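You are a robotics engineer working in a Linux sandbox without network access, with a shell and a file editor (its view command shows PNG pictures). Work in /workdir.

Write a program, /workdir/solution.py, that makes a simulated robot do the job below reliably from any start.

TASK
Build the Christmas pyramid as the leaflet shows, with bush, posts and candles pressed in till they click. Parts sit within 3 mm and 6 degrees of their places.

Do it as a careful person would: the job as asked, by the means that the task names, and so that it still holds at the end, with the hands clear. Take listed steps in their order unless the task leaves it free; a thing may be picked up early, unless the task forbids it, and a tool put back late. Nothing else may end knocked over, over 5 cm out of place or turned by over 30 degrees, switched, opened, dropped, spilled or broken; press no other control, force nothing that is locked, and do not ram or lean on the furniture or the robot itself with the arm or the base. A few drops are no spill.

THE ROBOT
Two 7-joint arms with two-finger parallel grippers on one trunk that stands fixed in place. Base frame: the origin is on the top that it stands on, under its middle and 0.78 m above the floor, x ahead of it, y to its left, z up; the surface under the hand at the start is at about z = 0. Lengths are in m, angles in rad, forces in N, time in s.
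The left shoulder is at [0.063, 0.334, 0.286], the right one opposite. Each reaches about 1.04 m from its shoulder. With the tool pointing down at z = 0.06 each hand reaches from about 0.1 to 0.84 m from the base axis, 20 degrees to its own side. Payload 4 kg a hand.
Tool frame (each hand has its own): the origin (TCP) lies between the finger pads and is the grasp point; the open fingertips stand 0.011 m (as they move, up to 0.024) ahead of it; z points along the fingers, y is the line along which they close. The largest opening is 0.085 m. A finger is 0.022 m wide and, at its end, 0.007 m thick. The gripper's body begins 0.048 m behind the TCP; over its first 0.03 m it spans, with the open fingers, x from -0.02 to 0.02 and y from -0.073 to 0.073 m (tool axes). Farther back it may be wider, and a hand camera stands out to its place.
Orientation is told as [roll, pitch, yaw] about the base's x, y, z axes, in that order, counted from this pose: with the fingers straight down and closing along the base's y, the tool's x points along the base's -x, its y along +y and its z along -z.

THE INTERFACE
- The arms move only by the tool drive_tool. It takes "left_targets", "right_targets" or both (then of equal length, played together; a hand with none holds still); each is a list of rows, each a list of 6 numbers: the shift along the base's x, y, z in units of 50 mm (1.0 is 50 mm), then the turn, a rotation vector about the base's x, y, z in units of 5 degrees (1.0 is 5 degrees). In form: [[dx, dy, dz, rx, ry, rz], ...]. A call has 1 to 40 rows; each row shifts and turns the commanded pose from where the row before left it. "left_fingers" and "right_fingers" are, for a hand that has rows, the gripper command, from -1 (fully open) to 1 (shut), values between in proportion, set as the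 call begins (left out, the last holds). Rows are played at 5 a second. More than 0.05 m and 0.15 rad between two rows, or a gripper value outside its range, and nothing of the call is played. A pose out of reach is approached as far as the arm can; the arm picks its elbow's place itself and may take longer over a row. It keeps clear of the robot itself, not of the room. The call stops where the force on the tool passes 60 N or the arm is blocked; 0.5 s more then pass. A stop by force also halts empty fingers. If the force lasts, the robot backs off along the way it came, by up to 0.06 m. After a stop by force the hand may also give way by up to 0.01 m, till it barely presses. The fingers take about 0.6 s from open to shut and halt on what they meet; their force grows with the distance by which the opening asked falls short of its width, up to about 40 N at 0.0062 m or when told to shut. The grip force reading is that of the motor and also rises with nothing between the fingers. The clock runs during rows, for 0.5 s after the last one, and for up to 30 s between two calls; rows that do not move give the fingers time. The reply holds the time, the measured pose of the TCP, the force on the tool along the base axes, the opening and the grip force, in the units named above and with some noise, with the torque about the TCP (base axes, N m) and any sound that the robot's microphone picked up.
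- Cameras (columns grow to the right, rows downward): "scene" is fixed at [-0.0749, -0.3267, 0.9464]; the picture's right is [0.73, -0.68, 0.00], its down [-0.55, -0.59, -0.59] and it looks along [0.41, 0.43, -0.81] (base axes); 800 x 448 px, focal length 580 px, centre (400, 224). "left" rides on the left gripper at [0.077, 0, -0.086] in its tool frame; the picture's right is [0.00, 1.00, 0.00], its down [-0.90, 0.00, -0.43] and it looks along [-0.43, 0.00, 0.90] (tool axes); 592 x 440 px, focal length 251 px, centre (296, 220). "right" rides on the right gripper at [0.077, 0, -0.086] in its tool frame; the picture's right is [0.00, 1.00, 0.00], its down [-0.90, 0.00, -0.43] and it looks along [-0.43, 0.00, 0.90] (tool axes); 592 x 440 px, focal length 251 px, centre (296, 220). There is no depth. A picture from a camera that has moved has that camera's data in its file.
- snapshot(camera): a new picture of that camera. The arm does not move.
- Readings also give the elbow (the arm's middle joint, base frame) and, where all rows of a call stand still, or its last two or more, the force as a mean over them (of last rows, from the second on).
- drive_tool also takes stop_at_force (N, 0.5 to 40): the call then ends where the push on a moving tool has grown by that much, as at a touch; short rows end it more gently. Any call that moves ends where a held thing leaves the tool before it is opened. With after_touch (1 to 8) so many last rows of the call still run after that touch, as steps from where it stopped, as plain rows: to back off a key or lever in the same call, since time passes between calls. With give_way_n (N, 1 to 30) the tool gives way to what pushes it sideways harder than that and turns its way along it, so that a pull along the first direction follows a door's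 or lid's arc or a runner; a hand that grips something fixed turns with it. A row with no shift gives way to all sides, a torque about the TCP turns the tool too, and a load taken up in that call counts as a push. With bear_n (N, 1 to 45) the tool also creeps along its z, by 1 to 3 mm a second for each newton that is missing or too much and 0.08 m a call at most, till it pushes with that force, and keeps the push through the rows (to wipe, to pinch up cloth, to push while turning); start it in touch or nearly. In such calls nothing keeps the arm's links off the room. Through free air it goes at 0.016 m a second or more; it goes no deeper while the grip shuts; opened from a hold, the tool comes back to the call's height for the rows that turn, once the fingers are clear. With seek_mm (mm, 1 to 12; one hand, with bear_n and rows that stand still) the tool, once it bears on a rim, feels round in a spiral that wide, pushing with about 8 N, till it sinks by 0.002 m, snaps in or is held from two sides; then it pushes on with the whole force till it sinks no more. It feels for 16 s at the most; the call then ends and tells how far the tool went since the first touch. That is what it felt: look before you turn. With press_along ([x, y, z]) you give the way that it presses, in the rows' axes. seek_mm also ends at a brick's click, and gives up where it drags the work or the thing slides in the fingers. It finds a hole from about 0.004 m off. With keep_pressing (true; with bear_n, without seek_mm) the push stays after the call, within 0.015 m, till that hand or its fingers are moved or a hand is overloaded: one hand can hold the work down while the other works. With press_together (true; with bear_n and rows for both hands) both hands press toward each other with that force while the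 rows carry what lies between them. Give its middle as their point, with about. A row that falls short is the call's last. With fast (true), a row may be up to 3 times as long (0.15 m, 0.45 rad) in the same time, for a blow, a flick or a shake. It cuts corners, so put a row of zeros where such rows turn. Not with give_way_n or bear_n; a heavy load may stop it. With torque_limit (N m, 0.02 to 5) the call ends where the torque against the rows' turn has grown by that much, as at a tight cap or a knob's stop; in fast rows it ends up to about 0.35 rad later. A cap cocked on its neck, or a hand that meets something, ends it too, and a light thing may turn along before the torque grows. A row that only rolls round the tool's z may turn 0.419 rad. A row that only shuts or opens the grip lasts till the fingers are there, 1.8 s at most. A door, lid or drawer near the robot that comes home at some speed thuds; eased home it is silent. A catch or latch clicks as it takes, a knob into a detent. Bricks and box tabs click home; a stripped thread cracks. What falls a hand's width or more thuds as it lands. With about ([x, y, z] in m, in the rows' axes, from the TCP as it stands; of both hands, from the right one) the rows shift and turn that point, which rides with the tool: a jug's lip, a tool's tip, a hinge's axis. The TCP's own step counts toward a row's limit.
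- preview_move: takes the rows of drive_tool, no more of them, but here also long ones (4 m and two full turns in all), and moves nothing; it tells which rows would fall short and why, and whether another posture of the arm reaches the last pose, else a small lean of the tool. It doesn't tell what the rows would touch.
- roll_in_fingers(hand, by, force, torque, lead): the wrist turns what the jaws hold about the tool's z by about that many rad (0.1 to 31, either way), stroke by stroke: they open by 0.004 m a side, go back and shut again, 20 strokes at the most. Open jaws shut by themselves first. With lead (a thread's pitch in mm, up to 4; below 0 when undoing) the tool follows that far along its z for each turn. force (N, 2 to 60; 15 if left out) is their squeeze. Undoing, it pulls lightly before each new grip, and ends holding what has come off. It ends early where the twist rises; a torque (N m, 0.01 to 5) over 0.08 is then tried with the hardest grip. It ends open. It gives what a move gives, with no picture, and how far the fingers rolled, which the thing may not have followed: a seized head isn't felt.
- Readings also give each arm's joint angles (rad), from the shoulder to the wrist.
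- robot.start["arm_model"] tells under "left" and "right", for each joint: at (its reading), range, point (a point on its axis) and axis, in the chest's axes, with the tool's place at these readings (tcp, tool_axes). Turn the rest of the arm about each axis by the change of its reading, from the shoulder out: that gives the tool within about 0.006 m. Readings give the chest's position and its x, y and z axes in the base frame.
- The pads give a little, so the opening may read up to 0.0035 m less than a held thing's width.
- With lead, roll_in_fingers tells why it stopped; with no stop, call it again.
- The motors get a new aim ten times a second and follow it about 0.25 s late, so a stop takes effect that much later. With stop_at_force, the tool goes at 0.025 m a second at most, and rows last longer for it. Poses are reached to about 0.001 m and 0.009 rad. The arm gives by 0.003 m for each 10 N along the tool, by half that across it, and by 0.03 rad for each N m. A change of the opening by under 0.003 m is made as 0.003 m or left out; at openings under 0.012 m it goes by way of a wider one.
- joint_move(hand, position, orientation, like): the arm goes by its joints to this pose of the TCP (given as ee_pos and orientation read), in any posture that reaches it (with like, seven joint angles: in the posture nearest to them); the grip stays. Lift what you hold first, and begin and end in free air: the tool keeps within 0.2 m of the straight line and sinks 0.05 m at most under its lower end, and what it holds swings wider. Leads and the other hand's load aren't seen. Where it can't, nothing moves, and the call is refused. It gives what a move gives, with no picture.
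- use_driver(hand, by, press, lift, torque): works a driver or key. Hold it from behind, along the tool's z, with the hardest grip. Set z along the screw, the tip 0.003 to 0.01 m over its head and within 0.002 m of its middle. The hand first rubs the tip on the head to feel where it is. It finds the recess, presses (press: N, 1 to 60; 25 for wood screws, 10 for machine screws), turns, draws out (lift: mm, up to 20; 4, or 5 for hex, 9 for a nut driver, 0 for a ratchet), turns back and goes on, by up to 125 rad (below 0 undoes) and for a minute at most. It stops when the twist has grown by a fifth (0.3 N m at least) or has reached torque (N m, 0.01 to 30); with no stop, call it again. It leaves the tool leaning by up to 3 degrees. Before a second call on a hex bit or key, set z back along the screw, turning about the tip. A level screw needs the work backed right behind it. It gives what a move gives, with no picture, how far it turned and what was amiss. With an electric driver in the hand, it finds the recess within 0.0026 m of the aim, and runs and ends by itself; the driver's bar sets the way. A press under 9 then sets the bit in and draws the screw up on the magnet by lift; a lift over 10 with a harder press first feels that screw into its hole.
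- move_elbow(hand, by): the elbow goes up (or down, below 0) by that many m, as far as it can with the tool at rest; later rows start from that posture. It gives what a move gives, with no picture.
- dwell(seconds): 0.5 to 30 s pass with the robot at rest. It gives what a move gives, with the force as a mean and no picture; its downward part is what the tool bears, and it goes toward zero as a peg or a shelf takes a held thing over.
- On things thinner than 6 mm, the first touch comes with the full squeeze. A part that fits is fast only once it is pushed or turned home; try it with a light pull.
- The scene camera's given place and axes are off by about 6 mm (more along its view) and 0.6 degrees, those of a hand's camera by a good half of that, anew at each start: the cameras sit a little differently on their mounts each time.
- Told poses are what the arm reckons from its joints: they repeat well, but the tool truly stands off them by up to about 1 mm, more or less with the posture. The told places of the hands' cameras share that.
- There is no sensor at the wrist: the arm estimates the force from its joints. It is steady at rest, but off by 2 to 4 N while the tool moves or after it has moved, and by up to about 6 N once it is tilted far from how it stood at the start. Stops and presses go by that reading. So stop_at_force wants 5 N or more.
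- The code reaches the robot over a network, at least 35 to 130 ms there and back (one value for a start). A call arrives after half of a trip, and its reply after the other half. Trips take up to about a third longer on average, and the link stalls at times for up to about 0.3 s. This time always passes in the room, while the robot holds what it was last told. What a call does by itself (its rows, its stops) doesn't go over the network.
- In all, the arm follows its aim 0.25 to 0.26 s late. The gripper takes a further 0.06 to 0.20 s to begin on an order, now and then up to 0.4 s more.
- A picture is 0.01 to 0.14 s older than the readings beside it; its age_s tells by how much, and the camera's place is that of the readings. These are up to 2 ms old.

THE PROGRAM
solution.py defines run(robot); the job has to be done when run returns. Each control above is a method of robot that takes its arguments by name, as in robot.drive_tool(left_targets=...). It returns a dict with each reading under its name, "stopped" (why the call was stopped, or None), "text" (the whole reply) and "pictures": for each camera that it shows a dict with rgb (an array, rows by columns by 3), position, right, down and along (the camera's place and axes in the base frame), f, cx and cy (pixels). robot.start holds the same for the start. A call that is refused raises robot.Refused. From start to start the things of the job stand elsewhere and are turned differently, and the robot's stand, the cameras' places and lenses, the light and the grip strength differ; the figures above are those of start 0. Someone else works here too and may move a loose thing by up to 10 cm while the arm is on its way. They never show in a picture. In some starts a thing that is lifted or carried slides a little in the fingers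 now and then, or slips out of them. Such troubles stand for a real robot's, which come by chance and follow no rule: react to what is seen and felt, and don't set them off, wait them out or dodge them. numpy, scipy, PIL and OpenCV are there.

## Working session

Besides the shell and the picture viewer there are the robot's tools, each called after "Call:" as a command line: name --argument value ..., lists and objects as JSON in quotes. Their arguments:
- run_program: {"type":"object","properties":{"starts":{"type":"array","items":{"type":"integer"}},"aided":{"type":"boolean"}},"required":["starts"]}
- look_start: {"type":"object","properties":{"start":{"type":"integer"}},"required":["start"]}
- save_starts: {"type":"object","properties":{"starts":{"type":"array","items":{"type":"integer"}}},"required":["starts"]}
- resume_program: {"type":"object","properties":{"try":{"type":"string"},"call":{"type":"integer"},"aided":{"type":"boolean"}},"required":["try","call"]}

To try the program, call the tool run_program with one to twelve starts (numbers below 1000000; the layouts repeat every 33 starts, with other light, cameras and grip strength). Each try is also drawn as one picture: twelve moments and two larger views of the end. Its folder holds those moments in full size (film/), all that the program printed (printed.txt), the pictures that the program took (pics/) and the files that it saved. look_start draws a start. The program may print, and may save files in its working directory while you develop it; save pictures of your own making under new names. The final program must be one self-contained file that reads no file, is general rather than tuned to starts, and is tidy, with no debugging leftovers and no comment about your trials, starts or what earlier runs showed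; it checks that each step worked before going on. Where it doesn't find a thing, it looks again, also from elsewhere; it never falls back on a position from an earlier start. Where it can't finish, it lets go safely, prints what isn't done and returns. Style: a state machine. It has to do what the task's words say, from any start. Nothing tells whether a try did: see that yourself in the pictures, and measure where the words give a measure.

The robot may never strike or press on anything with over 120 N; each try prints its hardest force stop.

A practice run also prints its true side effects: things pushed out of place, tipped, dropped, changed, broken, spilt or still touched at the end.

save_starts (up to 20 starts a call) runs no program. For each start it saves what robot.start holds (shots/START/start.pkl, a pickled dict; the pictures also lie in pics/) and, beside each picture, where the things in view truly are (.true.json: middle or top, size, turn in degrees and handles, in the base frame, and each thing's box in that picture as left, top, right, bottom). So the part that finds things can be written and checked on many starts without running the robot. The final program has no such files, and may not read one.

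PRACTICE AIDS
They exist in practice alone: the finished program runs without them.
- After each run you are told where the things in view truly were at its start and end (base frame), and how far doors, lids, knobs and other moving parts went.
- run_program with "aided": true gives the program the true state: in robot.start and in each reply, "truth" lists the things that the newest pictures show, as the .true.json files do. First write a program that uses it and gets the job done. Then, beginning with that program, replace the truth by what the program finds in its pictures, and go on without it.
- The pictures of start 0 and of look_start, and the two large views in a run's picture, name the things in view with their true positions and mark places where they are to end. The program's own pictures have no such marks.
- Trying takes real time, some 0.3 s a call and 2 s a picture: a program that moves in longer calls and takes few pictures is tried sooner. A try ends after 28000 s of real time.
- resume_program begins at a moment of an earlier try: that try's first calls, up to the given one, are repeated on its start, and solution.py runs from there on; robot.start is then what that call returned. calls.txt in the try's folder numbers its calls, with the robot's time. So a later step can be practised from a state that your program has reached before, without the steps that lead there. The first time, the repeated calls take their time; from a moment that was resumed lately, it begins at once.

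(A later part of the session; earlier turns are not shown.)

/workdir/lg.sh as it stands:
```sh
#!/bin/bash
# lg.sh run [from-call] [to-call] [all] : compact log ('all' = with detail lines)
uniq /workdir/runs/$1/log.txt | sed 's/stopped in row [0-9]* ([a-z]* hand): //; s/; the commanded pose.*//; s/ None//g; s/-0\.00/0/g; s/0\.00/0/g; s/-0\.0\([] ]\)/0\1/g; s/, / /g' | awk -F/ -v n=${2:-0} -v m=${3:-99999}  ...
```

View /workdir/runs/022_start44/film.png

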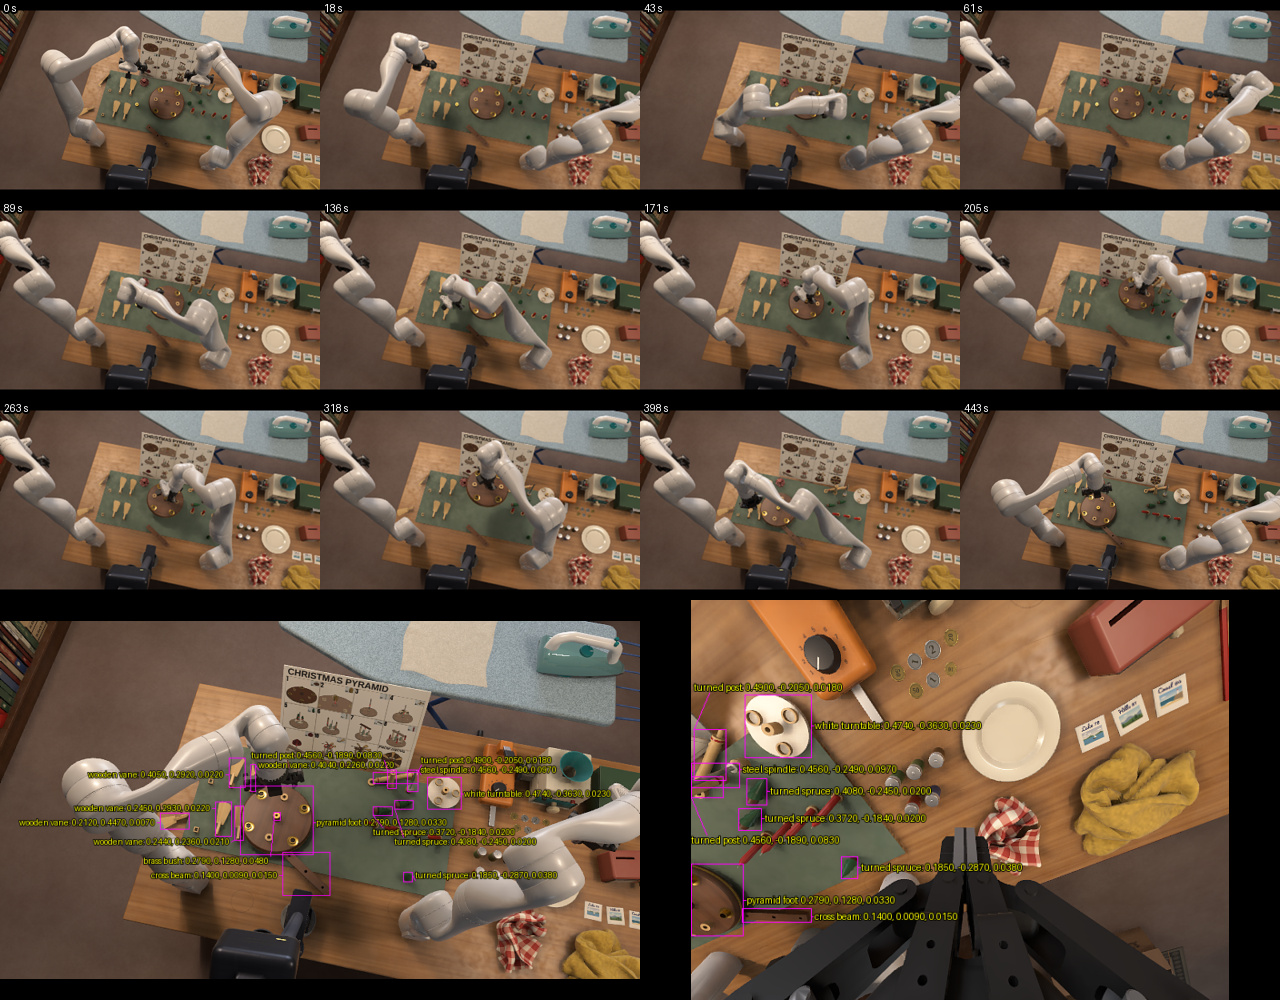

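```bash
cd /workdir; grep -c 'did not click' runs/0*/log.txt | grep -v ':0'; grep -h 'top press' runs/022*/log.txt | awk '{print $4}' | sort | uniq -c; for s in 49 62 46; do echo == $s; awk '$1>115 && $1<165 {printf "%s L:",$1; for(i=3;i<=9;i++) printf " %.2f",$i; printf "  R:"; for(i=10;i<=16;i++) printf " %.2f",$i; print ""}' runs/022_start$s/ck/index.txt | head -8;  W=150 ./lg.sh 022_start$s 125 999 | grep -vE 'detour|REFUSED|seat\?' | head -12; done; cat v/t17.py
```

```text
runs/022_start44/log.txt:2
      1 False
      6 True
== 49
127 L: 0.69 0.24 0.10 1.91 -0.03 0.98 -0.57  R: 0.01 0.66 -0.02 2.16 -1.26 1.20 1.23
140 L: -0.88 0.18 0.03 1.58 -0.01 1.38 0.41  R: 1.45 1.08 0.75 2.39 2.14 0.43 2.59
141 L: -0.88 0.18 0.03 1.58 -0.01 1.38 0.41  R: 1.50 1.01 0.85 2.40 2.11 0.37 2.69
142 L: -0.88 0.18 0.03 1.58 -0.01 1.38 0.41  R: 1.63 0.94 0.95 2.48 2.05 0.32 2.77
127/255 FITTED spindle 0  askew 0
127/255 PLAN turntable right seat 0 cost 2.98 2.18 grasp (17 0 32 0 58 0) take (471 -221 41 0 58 153) 36 put (345 121 88 0 58 -180) 36
141/291 skipped view the right hand has no clear way
141/291 skipped view the right hand has no clear way
141/291 FAILED ALIGN the right hand has no clear way
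141/291 REPLAN 0 2.31 (344 121 88 0 58 -180)
141/291 skipped view the right hand has no clear way
141/291 skipped view the right hand has no clear way
141/291 skipped view the right hand has no clear way
141/291 FAILED ALIGN the right hand has no clear way
141/291 REPLAN 0 4.31 (344 121 88 0 58 -180)
141/291 skipped view the right hand has no clear way
== 62
118 L: 0.69 0.25 0.09 1.90 -0.02 1.00 -0.58  R: 0.00 0.66 -0.02 2.16 -1.25 1.20 1.23
131 L: 0.49 0.99 -0.66 1.93 2.72 0.61 -2.27  R: -0.86 0.18 0.05 1.58 -0.01 1.38 0.41
132 L: 0.86 0.43 -0.08 1.81 2.21 -0.07 -2.12  R: -0.86 0.18 0.05 1.58 -0.01 1.38 0.41
133 L: 0.98 0.32 0.08 1.86 2.24 -0.15 -2.18  R: -0.86 0.18 0.05 1.58 -0.01 1.38 0.41
131/247 skipped view the left hand has no clear way
132/254 skipped view the left hand has no clear way
132/254 FAILED ALIGN the left hand has no clear way
132/254 REPLAN 0 1.40 (353 106 89 0 50 -120)
132/254 skipped view the left hand has no clear way
132/254 skipped view the left hand has no clear way
132/254 skipped view the left hand has no clear way
132/254 FAILED ALIGN the left hand has no clear way
132/254 REPLAN 0 3.40 (353 106 89 0 50 -120)
132/254 skipped view the left hand has no clear way
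132/254 skipped view the left hand has no clear way
132/254 skipped view the left hand has no clear way
== 46
117 L: 0.67 0.26 0.09 1.93 -0.04 0.94 -0.56  R: 0.01 0.66 -0.03 2.16 -1.26 1.20 1.23
129 L: 0.67 0.25 0.09 1.91 -0.03 0.99 -0.58  R: 0.00 0.66 -0.03 2.16 -1.26 1.20 1.23
142 L: 0.48 0.99 -0.67 1.93 2.71 0.61 -2.26  R: -0.87 0.18 0.04 1.58 -0.01 1.38 0.41
143 L: 0.85 0.43 -0.09 1.81 2.21 -0.07 -2.12  R: -0.87 0.18 0.04 1.58 -0.01 1.38 0.41
129/259 FITTED spindle 0  askew 0
129/259 PLAN turntable left seat 0 cost 1.81 1.26 grasp (8 13 34 0 50 60) take (434 -210 42 0 50 120) 36 put (354 109 89 0 50 -120) 36
142/285 skipped view the left hand has no clear way
143/292 skipped view the left hand has no clear way
143/292 FAILED ALIGN the left hand has no clear way
143/292 REPLAN 0 1.40 (354 109 89 0 50 -120)
143/292 skipped view the left hand has no clear way
143/292 skipped view the left hand has no clear way
143/292 skipped view the left hand has no clear way
143/292 FAILED ALIGN the left hand has no clear way
143/292 REPLAN 0 3.40 (354 109 89 0 50 -120)
143/292 skipped view the left hand has no clear way
exec(open('/workdir/dev/off.py').read())
run,n=sys.argv[1],int(sys.argv[2]); job,st=ck(run,n); print(st.name,job.hand.name); h=job.hand
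def show(*a,**k): pass
def checkpoint(*a): pass
class Done(BaseException): pass
cnt=[0]
def stats(s,a,b):
    P=np.array([s.arm.forward(a+u*(b-a))[2][:3,3] for u in np.linspace(0,1,21)])
    return 'dev %.3f sink %.3f'%(segment_distance(P,P[0],P[-1]).max(),min(P[0,2],P[-1,2])-P[:,2].min())
def mj(s,goal,joints,splits=2):
    builtins.print(s.name,'from',fmt(s.joints),tooleul(s.tool),'\n   to',fmt(joints),tooleul(goal),[stats(s,s.joints,s.joints+u*(joints-s.joints)) for u in (1,.5,.25)]); cnt[0]+=1
    if cnt[0]>=int(sys.argv[3]): raise Done()
    raise NoWay('x')
Hand.move_joints=mj
try: job.run(st)
except Done: pass
builtins.print('other',fmt(job.hand.other.joints),tooleul(job.hand.other.tool))
```

```bash
cd /workdir && ls && wc -l src/*.py && cat build.sh && cat src/20_arm.py src/65_world.py
```

```text
build.sh
data
dev
ev.sh
lg.sh
m.py
mont.py
o
pics
runs
shots
solution.py
src
start0
tab.py
v
   119 src/10_geometry.py
    84 src/20_arm.py
   163 src/30_shapes.py
    82 src/40_parts.py
    55 src/45_gripper.py
   205 src/50_vision.py
    28 src/55_calibrate.py
   194 src/58_search.py
   162 src/60_hand.py
   326 src/65_world.py
   376 src/70_plan.py
   185 src/75_measure.py
   548 src/80_job.py
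  2527 total
#!/bin/bash
# build.sh            final program
# build.sh dev [stop after N fitted parts [extra.py]]     (resume finds its checkpoint by itself)
cd /workdir
if [ "$1" = dev ]; then
  cat src/*.py dev/harness.py $3 > solution.py
  echo "STOP=${2:-99}" >> solution.py
else cat src/*.py | grep -v '#dev$' > solution.py; fi
python3 -c "import ast;ast.parse(open('solution.py').read())" && wc -l solution.py

# ---------------------------------------------------------------- arm kinematics

def spin_z(a):
    c, s, zero = np.cos(a), np.sin(a), np.zeros_like(a)
    return np.stack([c, -s, zero, s, c, zero, zero, zero, zero + 1], -1).reshape(*np.shape(a), 3, 3)


def spin_y(a):
    c, s, zero = np.cos(a), np.sin(a), np.zeros_like(a)
    return np.stack([c, zero, s, zero, zero + 1, zero, -s, zero, c], -1).reshape(*np.shape(a), 3, 3)


class Kinematics:
    """An arm with a ball shoulder, an elbow and a ball wrist, sized from the robot's arm model."""

    SWIVELS = np.linspace(-1.2, 1.2, 13)

    def __init__(self, model, chest):
        now, points, axes = np.eye(4), [], []
        for at, point, axis in zip(model["at"], model["point"], model["axis"]):
            points.append(carry(now, point))
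            axes.append(now[:3, :3] @ axis)
            back = turn(-at * unit(axis))
            now = now @ pose(point - back @ point, back)
        tcp = carry(now, model["tcp"])
        self.sign = np.sign([a[1] + a[2] for a in axes])
        self.shoulder = np.array([points[0][0], points[0][1], points[1][2]]) + chest
        self.upper = points[3][2] - points[1][2]
        self.fore = points[5][2] - points[3][2]
        self.hand = tcp[2] - points[5][2]
        self.rest = now[:3, :3] @ np.array(model["tool_axes"]).T
        self.low, self.high = np.array(model["range"]).T

    def forward(self, joints):
        """Elbow, wrist and tool pose at these joint angles."""
        q = np.asarray(joints) * self.sign
        r = spin_z(q[0]) @ spin_y(q[1])
        elbow = self.shoulder + self.upper * r[:, 2]
        r = r @ spin_z(q[2]) @ spin_y(q[3])
        wrist = elbow + self.fore * r[:, 2]
        r = r @ spin_z(q[4]) @ spin_y(q[5]) @ spin_z(q[6])
        return elbow, wrist, pose(wrist + self.hand * r[:, 2], r @ self.rest)

    def postures(self, tool, swivels=SWIVELS):
        """Joint angles that reach a tool pose, and their costs: infinite at the limits and with a straight wrist."""
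        wrist = tool[:3, 3] - self.hand * tool[:3, 2]
        line = wrist - self.shoulder
        span = np.linalg.norm(line)
        bend = (span ** 2 - self.upper ** 2 - self.fore ** 2) / (2 * self.upper * self.fore)
        if abs(bend) > 0.97:
            return np.zeros((1, 7)), np.array([np.inf])
        line = line / span
        rise = math.acos((self.upper ** 2 + span ** 2 - self.fore ** 2) / (2 * self.upper * span))
        up = unit(Z - line * line[2])
        swivel, back = np.tile(swivels, 2), np.repeat([1.0, -1.0], len(swivels))
        upper = math.cos(rise) * line + math.sin(rise) * (
            np.outer(np.cos(swivel), up) + np.outer(np.sin(swivel), np.cross(line, up)))
        q1 = np.arctan2(back * upper[:, 1], back * upper[:, 0])
        q2 = back * np.arccos(upper[:, 2])
        r = spin_z(q1) @ spin_y(q2)
        fore = np.einsum("nji,nj->ni", r, wrist - self.shoulder - self.upper * upper)
        q3 = np.arctan2(fore[:, 1], fore[:, 0])
        q4 = np.full_like(q1, math.acos(bend))
        r = (r @ spin_z(q3) @ spin_y(q4)).transpose(0, 2, 1) @ tool[:3, :3] @ self.rest.T
        q5 = np.arctan2(r[:, 1, 2], r[:, 0, 2])
        q6 = np.arccos(np.clip(r[:, 2, 2], -1, 1))
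        q7 = np.arctan2(r[:, 2, 1], -r[:, 2, 0])
        q = np.stack([q1, q2, q3, q4, q5, q6, q7], 1) * self.sign
        room = np.minimum(q - self.low, self.high - q)
        room[:, 3] *= 3
        cost = (swivel ** 2 + 0.15 * q3 ** 2 + 0.1 * q5 ** 2 + 6 * np.maximum(0, 1 - q4) ** 2
                + 8 * (np.maximum(0, 0.5 - room) ** 2).sum(1) + 12 * np.maximum(0, 0.6 - q6) ** 2)
        return q, np.where((room.min(1) > 0.12) & (q6 > 0.25), cost, np.inf)

    def best(self, tool):
        q, cost = self.postures(tool)
        return q[cost.argmin()], float(cost.min())

    def nearest(self, tool, joints):
        """The posture for a tool pose that lies next to these joint angles, if there is one."""
        q, cost = self.postures(tool)
        change = np.where(np.isfinite(cost), np.linalg.norm(q - joints, axis=1), np.inf)
        return q[change.argmin()] if change.min() < 1.8 else None


# ---------------------------------------------------------------- what stands where

@dataclass(eq=False)
class Thing:
    kind: Kind
    place: np.ndarray
    parent: object = None       # the thing that it has been fitted to
    seat: int = None
    fast: bool = False          # it has clicked
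    doubted: bool = False       # fitted, but not seen in its seat

    @property
    def body(self):
        return self.kind.shape, self.place

    @property
    def middle(self):
        return carry(self.place, self.kind.shape.middle)


def block(x0, x1, y0, y1, height):
    """A keep-out zone on the table; sizes in m."""
    return Shape([Prism("pad", np.array(rect(x0, x1, y0, y1)) / MM, -50, height / MM)], 200), pose()


def nearness(shape, place, bodies, far=0.025):
    """How near a shape comes to some bodies, up to `far`."""
    back, points = inverse(place), carry(place, shape.sparse)
    low, high = points.min(0) - far, points.max(0) + far
    for (other, where), distance in zip(bodies, shape.distance(carry(back, middles(bodies)))):
        if distance - other.radius < far:
            skin = carry(where, other.skin)
            skin = skin[((skin > low) & (skin < high)).all(1)]
            if len(skin):
                far = min(far, shape.distance(carry(back, skin)).min())
    return far


class World:
    """The parts, and the zones that the hands keep out of."""

    def __init__(self, hands):
        self.hands, self.things, self.stands = hands, [], []
        self.mat = None
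        self.zones = [block(-0.2, 1.0, -0.9, 0.9, 0.19), block(0.58, 1.0, -0.5, 0.5, 0.28)]

    def fence(self, leeway=0.0):
        """Sets the zones round the leaflet behind the mat and the clutter beside it, the latter drawn back by a leeway."""
        corners = carry(self.mat[1], self.mat[0].solids[0].outline)
        right, back = corners[:, 1].min() - leeway, corners[:, 0].max()
        leaflet = Shape([Prism("pad", [(0, -50), (300, -50), (300, 275), (150, 275), (0, 10)], -185, 185,
                               pose(rotation=np.array([X, Z, -Y]).T))], 200)
        self.zones = [(leaflet, pose((back, self.first(FOOT).place[1, 3], 0))),
                      block(0.44, 0.9, right - 0.6, right - 0.025, 0.075), block(0.1, 0.9, right - 0.6, right - 0.13, 0.16),
                      block(0.1, 0.44, right - 0.6, right - 0.035, 0.055)]

    def all(self, kind):
        return [t for t in self.things if t.kind is kind]

    def first(self, kind):
        return next(iter(self.all(kind)), None)

    def fitted(self, kind):
        return [t for t in self.all(kind) if t.parent]

    def loose(self, kind):
        return [t for t in self.all(kind) if not t.parent]

    def missing(self, kind):
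        return kind.count - sum(not t.doubted for t in self.all(kind))

    def bodies(self, *skipped):
        return [t.body for t in self.things if t not in skipped] + self.stands

    def add(self, kind, place):
        """Notes a loose part; if all of its kind were counted, it is one that has left its seat."""
        if len(self.all(kind)) == kind.count:
            self.remove(next(t for t in self.all(kind) if t.doubted))
        self.things.append(Thing(kind, place))

    def remove(self, thing):
        for child in [t for t in self.things if t.parent is thing]:
            self.remove(child)
        self.things.remove(thing)

    def shift(self, thing, place):
        """Moves a thing together with all that has been fitted to it."""
        for child in self.things:
            if child.parent is thing:
                self.shift(child, place @ inverse(thing.place) @ child.place)
        thing.place = place

    def floor(self, point, kind):
        """The height of what a loose part would lie on."""
        if kind is FOOT:
            return MAT_TOP
        slab, place = self.mat
        if math.dist(point[:2], self.first(FOOT).place[:2, 3]) < 0.1:
            return MAT_TOP + 20 * MM
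        return MAT_TOP if slab.distance(carry(inverse(place), [(point[0], point[1], 0)]))[0] < 0 else 0.0

    def height(self, shape, place):
        """How far a shape stays over the table and the mat."""
        points = carry(place, shape.sparse)
        if self.mat is None or points[:, 2].min() > 0.04:
            return points[:, 2].min()
        return min(points[:, 2].min(), self.mat[0].distance(carry(inverse(self.mat[1]), points)).min())

    def robot_room(self, shape, place, other_arm):
        """How near a shape comes to the trunk and to the links of the other arm."""
        links = [(0 * Z, 0.13 * Z, 0.075), (0.13 * Z, 0.9 * Z - 0.07 * X, 0.045), *other_arm,
                 *((level(hand.arm.shoulder), hand.arm.shoulder, 0.062) for hand in self.hands)]
        points = carry(place, shape.sparse)
        return min(segment_distance(points, a, b).min() - radius for a, b, radius in links)

    def zone_room(self, points):
        return np.min([zone.distance(carry(inverse(where), points)) for zone, where in self.zones], 0)

    def clearance(self, shape, place, other_arm, skipped=None):
        """How near a shape comes to the things and the zones; negative too where it touches the robot."""
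        robot = self.robot_room(shape, place, other_arm)
        if robot < 0:
            return robot
        return min(nearness(shape, place, self.bodies(skipped)), self.zone_room(carry(place, shape.sparse)).min())

    def forearm_room(self, hand, joints):
        elbow, wrist, _ = hand.arm.forward(joints)
        if min(elbow[2], wrist[2]) > 0.36:
            return math.inf
        spine = np.linspace(elbow, wrist, 12)
        return min(shape.distance(carry(inverse(where), spine)).min() for shape, where in self.zones + self.bodies()) - 0.06

    def room(self, hand, tool):
        """The least distance of a hand and its load, at this tool pose, from anything."""
        bodies, other_arm = [(hand.shape, tool)], hand.other.links(hand.other.joints)
        if hand.load:
            bodies.append((hand.load.kind.shape, tool @ hand.grip))
        return min(min(self.clearance(*body, other_arm, hand.load), self.height(*body)) for body in bodies)

    def passable(self, hand, start, goal, margin):
        """Whether a straight move keeps a margin, or at least the room that it starts with."""
        distance, angle = gap(start, goal)
        room = self.room(hand, start)
        margin, share = min(margin, room - 0.5 * MM), 0.0
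        while share < 1 and room > margin:
            share = min(1.0, share + max(room, 8 * MM) / max(distance + 0.15 * angle, MM))
            room = self.room(hand, between(start, goal, share))
        return room > margin

    def way_out(self, thing):
        """How far a part has to go straight up to come clear of the things round it."""
        for rise in np.arange(0.02, 0.2, 0.005):
            if nearness(thing.kind.shape, shifted(thing.place, rise * Z), self.bodies(thing)) > 4 * MM:
                return rise + 5 * MM
        return 0.025


# ---------------------------------------------------------------- getting about

def clearings(world, hand, tool, like, margin):
    """Ways from a pose to where the hand has room to swing: upward, and inward where the arm cannot rise."""
    inward, corners, slope = unit(level(hand.arm.shoulder - tool[:3, 3])), [tool], None
    for rise in (0, 0.03, 0.03, 0.04, 0.05, 0.06, 0.07):
        if rise and corners[-1][2, 3] > 0.4:
            return
        for share in (0, 1, 2.5):
            raised = shifted(corners[-1], rise * (Z + share * inward))
            joints = hand.arm.nearest(raised, like)
            if joints is not None and (not rise or world.passable(hand, corners[-1], raised, 1 * MM)):
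                break
        else:
            return
        if rise:
            corners, slope = (corners[:-1] if share == slope else corners) + [raised], share
        if world.room(hand, raised) > margin:
            yield corners, joints


def swingable(world, hand, first, last, margin):
    """Whether the straight way from one posture to another is clear and stays over the table."""
    way = max(abs(last - first).max(), 4 * gap(hand.arm.forward(first)[2], hand.arm.forward(last)[2])[0])
    path = [first + share * (last - first) for share in steps(way, 4 * margin)]
    tools = [hand.arm.forward(posture)[2] for posture in path]
    return (all(tool[0, 3] > 0 and abs(tool[1, 3]) < 0.85 and tool[2, 3] < 0.75 for tool in tools)
            and all(world.room(hand, tool) > margin for tool in tools[::3] + tools[1::3] + tools[2::3])
            and all(world.forearm_room(hand, posture) > 0.01 for posture in path))


def routes(world, hand, start, joints, goal, margin):
    """Clear ways between two tool poses: up as little as needed, across by the joints, and down."""
    pairs = itertools.product(clearings(world, hand, start, joints, margin),
                              clearings(world, hand, goal, hand.arm.best(goal)[0], margin))
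    for (up, first), (down, last) in sorted(pairs, key=lambda pair: sum(way[-1][2, 3] for way, _ in pair)):
        if swingable(world, hand, first if len(up) > 1 else joints, last, margin):
            yield up[1:], down[::-1], last


def travel(world, hand, goal, margin=0.02):
    """Takes a hand to a tool pose; the way is planned anew if the arm takes another posture as it rises."""
    for _ in range(3):
        up, down, joints = next(routes(world, hand, hand.tool, hand.joints, goal, margin), ((), (), None))
        for tool in up:
            hand.move(tool)
        if up and not swingable(world, hand, hand.joints, joints, 0.8 * margin):
            continue
        if not down:
            break
        hand.move_joints(down[0], joints)
        for tool in down[1:]:
            hand.move(tool)
        return
    raise NoWay(f"the {hand.name} hand has no clear way")


def go(world, hand, goal):
    """Moves a hand straight to a pose close by; else it travels there, if need be by way of open air."""
    distance, angle = gap(hand.tool, goal)
    joints = hand.arm.nearest(goal, hand.joints)
    if distance < 0.2 and angle < 0.3 and joints is not None and world.passable(hand, hand.tool, goal, 4 * MM):
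        hand.move(goal)
        return
    vias = [pose((x, y * hand.side, 0.38), tool_turn(math.pi + yaw * hand.side))
            for yaw in (0, -1.3, 1.3) for x, y in ((0.42, 0.2), (0.36, 0.48))]
    refusals = 0
    for margin, via in itertools.product((0.02, 0.011), [None, *vias]):
        try:
            if via is not None:
                if not any(routes(world, hand, via, hand.arm.best(via)[0], goal, margin)):
                    continue
                log('detour', margin, tooleul(via))  #dev
                travel(world, hand, via, margin)
            travel(world, hand, goal, margin)
            return
        except NoWay as trouble:
            refusals += isinstance(trouble, Refusal)
            if refusals == 3:
                break
    raise NoWay(f"the {hand.name} hand has no clear way")


# ---------------------------------------------------------------- where to look from

def facing(point, rotation, distance):
    """The tool pose at which the camera has a point well in view."""
    return pose(point - rotation @ (LENS[:3, 3] + distance * unit((-0.17, 0, 1))), rotation)


def ring(world, hand, point, distance):
    """Tool poses that show a point from many sides."""
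    heading, tools = math.pi + 0.5 * math.atan2(*(point - hand.arm.shoulder)[1::-1]), []
    for yaw, pitch, roll in ((70, 0, 0), (40, 18, 0), (20, 0, 25), (0, -12, 0), (-20, 0, -22), (-50, 15, 0), (-80, 0, 0)):
        rotation = tool_turn(heading + hand.side * yaw * DEG, pitch * DEG, hand.side * roll * DEG)
        choices = (facing(point, rotation, distance + extra) for extra in (0, 0.04, 0.08))
        tools += itertools.islice((t for t in choices if hand.arm.best(t)[1] < 2 and world.room(hand, t) > 0.02), 1)
    return tools


def sees(hand, tool, points, blockers):
    """The share of the points that a hand's camera would have in plain view."""
    camera = tool @ LENS
    seen = carry(inverse(camera), points)
    plain = (abs(seen[:, 0]) < 1.0 * seen[:, 2]) & (abs(seen[:, 1]) < 0.78 * seen[:, 2])
    bodies = [(jaws_shape(half_mm(hand.opening)), tool), *blockers]
    if hand.load:
        bodies.append((hand.load.kind.shape, tool @ hand.grip))
    return (plain & in_sight(points, camera[:3, 3], bodies)).mean()


def viewpoints(world, hand, base, point, skipped, count):
    """Tool poses near a base pose that show a point from directions as different as may be."""
    points, blockers = point + 8 * MM * circle(6), world.bodies(hand.load, *skipped)
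    like, choices = hand.arm.best(base)[0], []
    for rise, reach, way in itertools.product((0.02, 0.06, 0.11), (0.05, 0.09), circle(8)):
        tool = shifted(base, rise * Z + reach * way)
        share = sees(hand, tool, points, blockers)
        if share > 0.6 and hand.arm.nearest(tool, like) is not None and world.room(hand, tool) > 0.012:
            eye = carry(tool, LENS[:3, 3]) - point
            choices.append((tool, unit(eye), share - 2.5 * np.linalg.norm(eye)))
    chosen, directions = [], [unit(carry(base, LENS[:3, 3]) - point)] if count == 1 else []
    while choices and len(chosen) < count:
        tool, direction, _ = choices.pop(int(np.argmax(
            [merit + 1.5 * min([0.6] + [np.linalg.norm(look - d) for d in directions]) for _, look, merit in choices])))
        chosen.append(tool)
        directions.append(direction)
    return chosen


def slide_information(hand, eye, blockers):
    """How much the edges that an eye sees of a held part tell of its shift and turn between the pads."""
    tool, place = hand.tool, hand.held
    points, tangents, _, _ = hand.load.kind.shape.contour(carry(inverse(place), eye))
    seen = in_sight(carry(place, points), eye, blockers)
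    points, tangents = carry(place, points[seen]), tangents[seen] @ place[:3, :3].T
    normals = np.cross(tangents, points - eye) / ((points - eye) ** 2).sum(1)[:, None]
    rows = np.c_[normals @ tool[:3, (0, 2)], np.cross(points - tool[:3, 3], normals) @ tool[:3, 1] / 0.03]
    return rows.T @ rows


def arms_apart(links, others):
    return min(segment_distance(np.linspace(a, b, 8), c, d).min() - r - s for a, b, r in links for c, d, s in others)


def side_views(world, worker, tools):
    """Poses, best first, from which the other hand sees a held part and keeps clear of the worker at these tool poses."""
    helper, part = worker.other, worker.load
    point, things = (part.middle + part.place[:3, 3]) / 2, world.bodies(part)
    postures = [worker.joints] + [worker.arm.nearest(tool, worker.joints) for tool in tools]
    sweep = [link for joints in postures if joints is not None for link in worker.links(joints)]
    jaws = jaws_shape(half_mm(worker.opening)), worker.tool
    known = slide_information(worker, carry(worker.tool, LENS[:3, 3]), [jaws]) + 10 * np.eye(3)
    rim, blockers = carry(world.first(FOOT).place, 0.105 * circle(12) + 0.02 * Z), [(worker.shape, worker.tool), *things]
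    choices = []
    for yaw, pitch, spin in itertools.product(steps(16, 1) * 2 * math.pi, (45, 65), (0, -1, 1)):
        rotation = tool_turn(yaw, pitch * DEG) @ turn(Z * spin * math.pi / 2)
        for distance in (0.23, 0.27, 0.32):
            tool = facing(point, rotation, distance)
            joints, cost = helper.arm.best(tool)
            if (cost < 3 and arms_apart(helper.links(joints), sweep) > 0.015 and world.room(helper, tool) > 0.021
                    and world.forearm_room(helper, joints) > 0.02):
                told = known + slide_information(worker, carry(tool, LENS[:3, 3]), blockers)
                merit = np.log(np.linalg.det(told)) + 2 * min(0.5, sees(helper, tool, rim, []))
                choices.append((merit - 0.3 * cost - 0.3 * abs(joints - helper.joints).max(), tool))
                break
    return [tool for _, tool in sorted(choices, key=lambda choice: -choice[0])]
```

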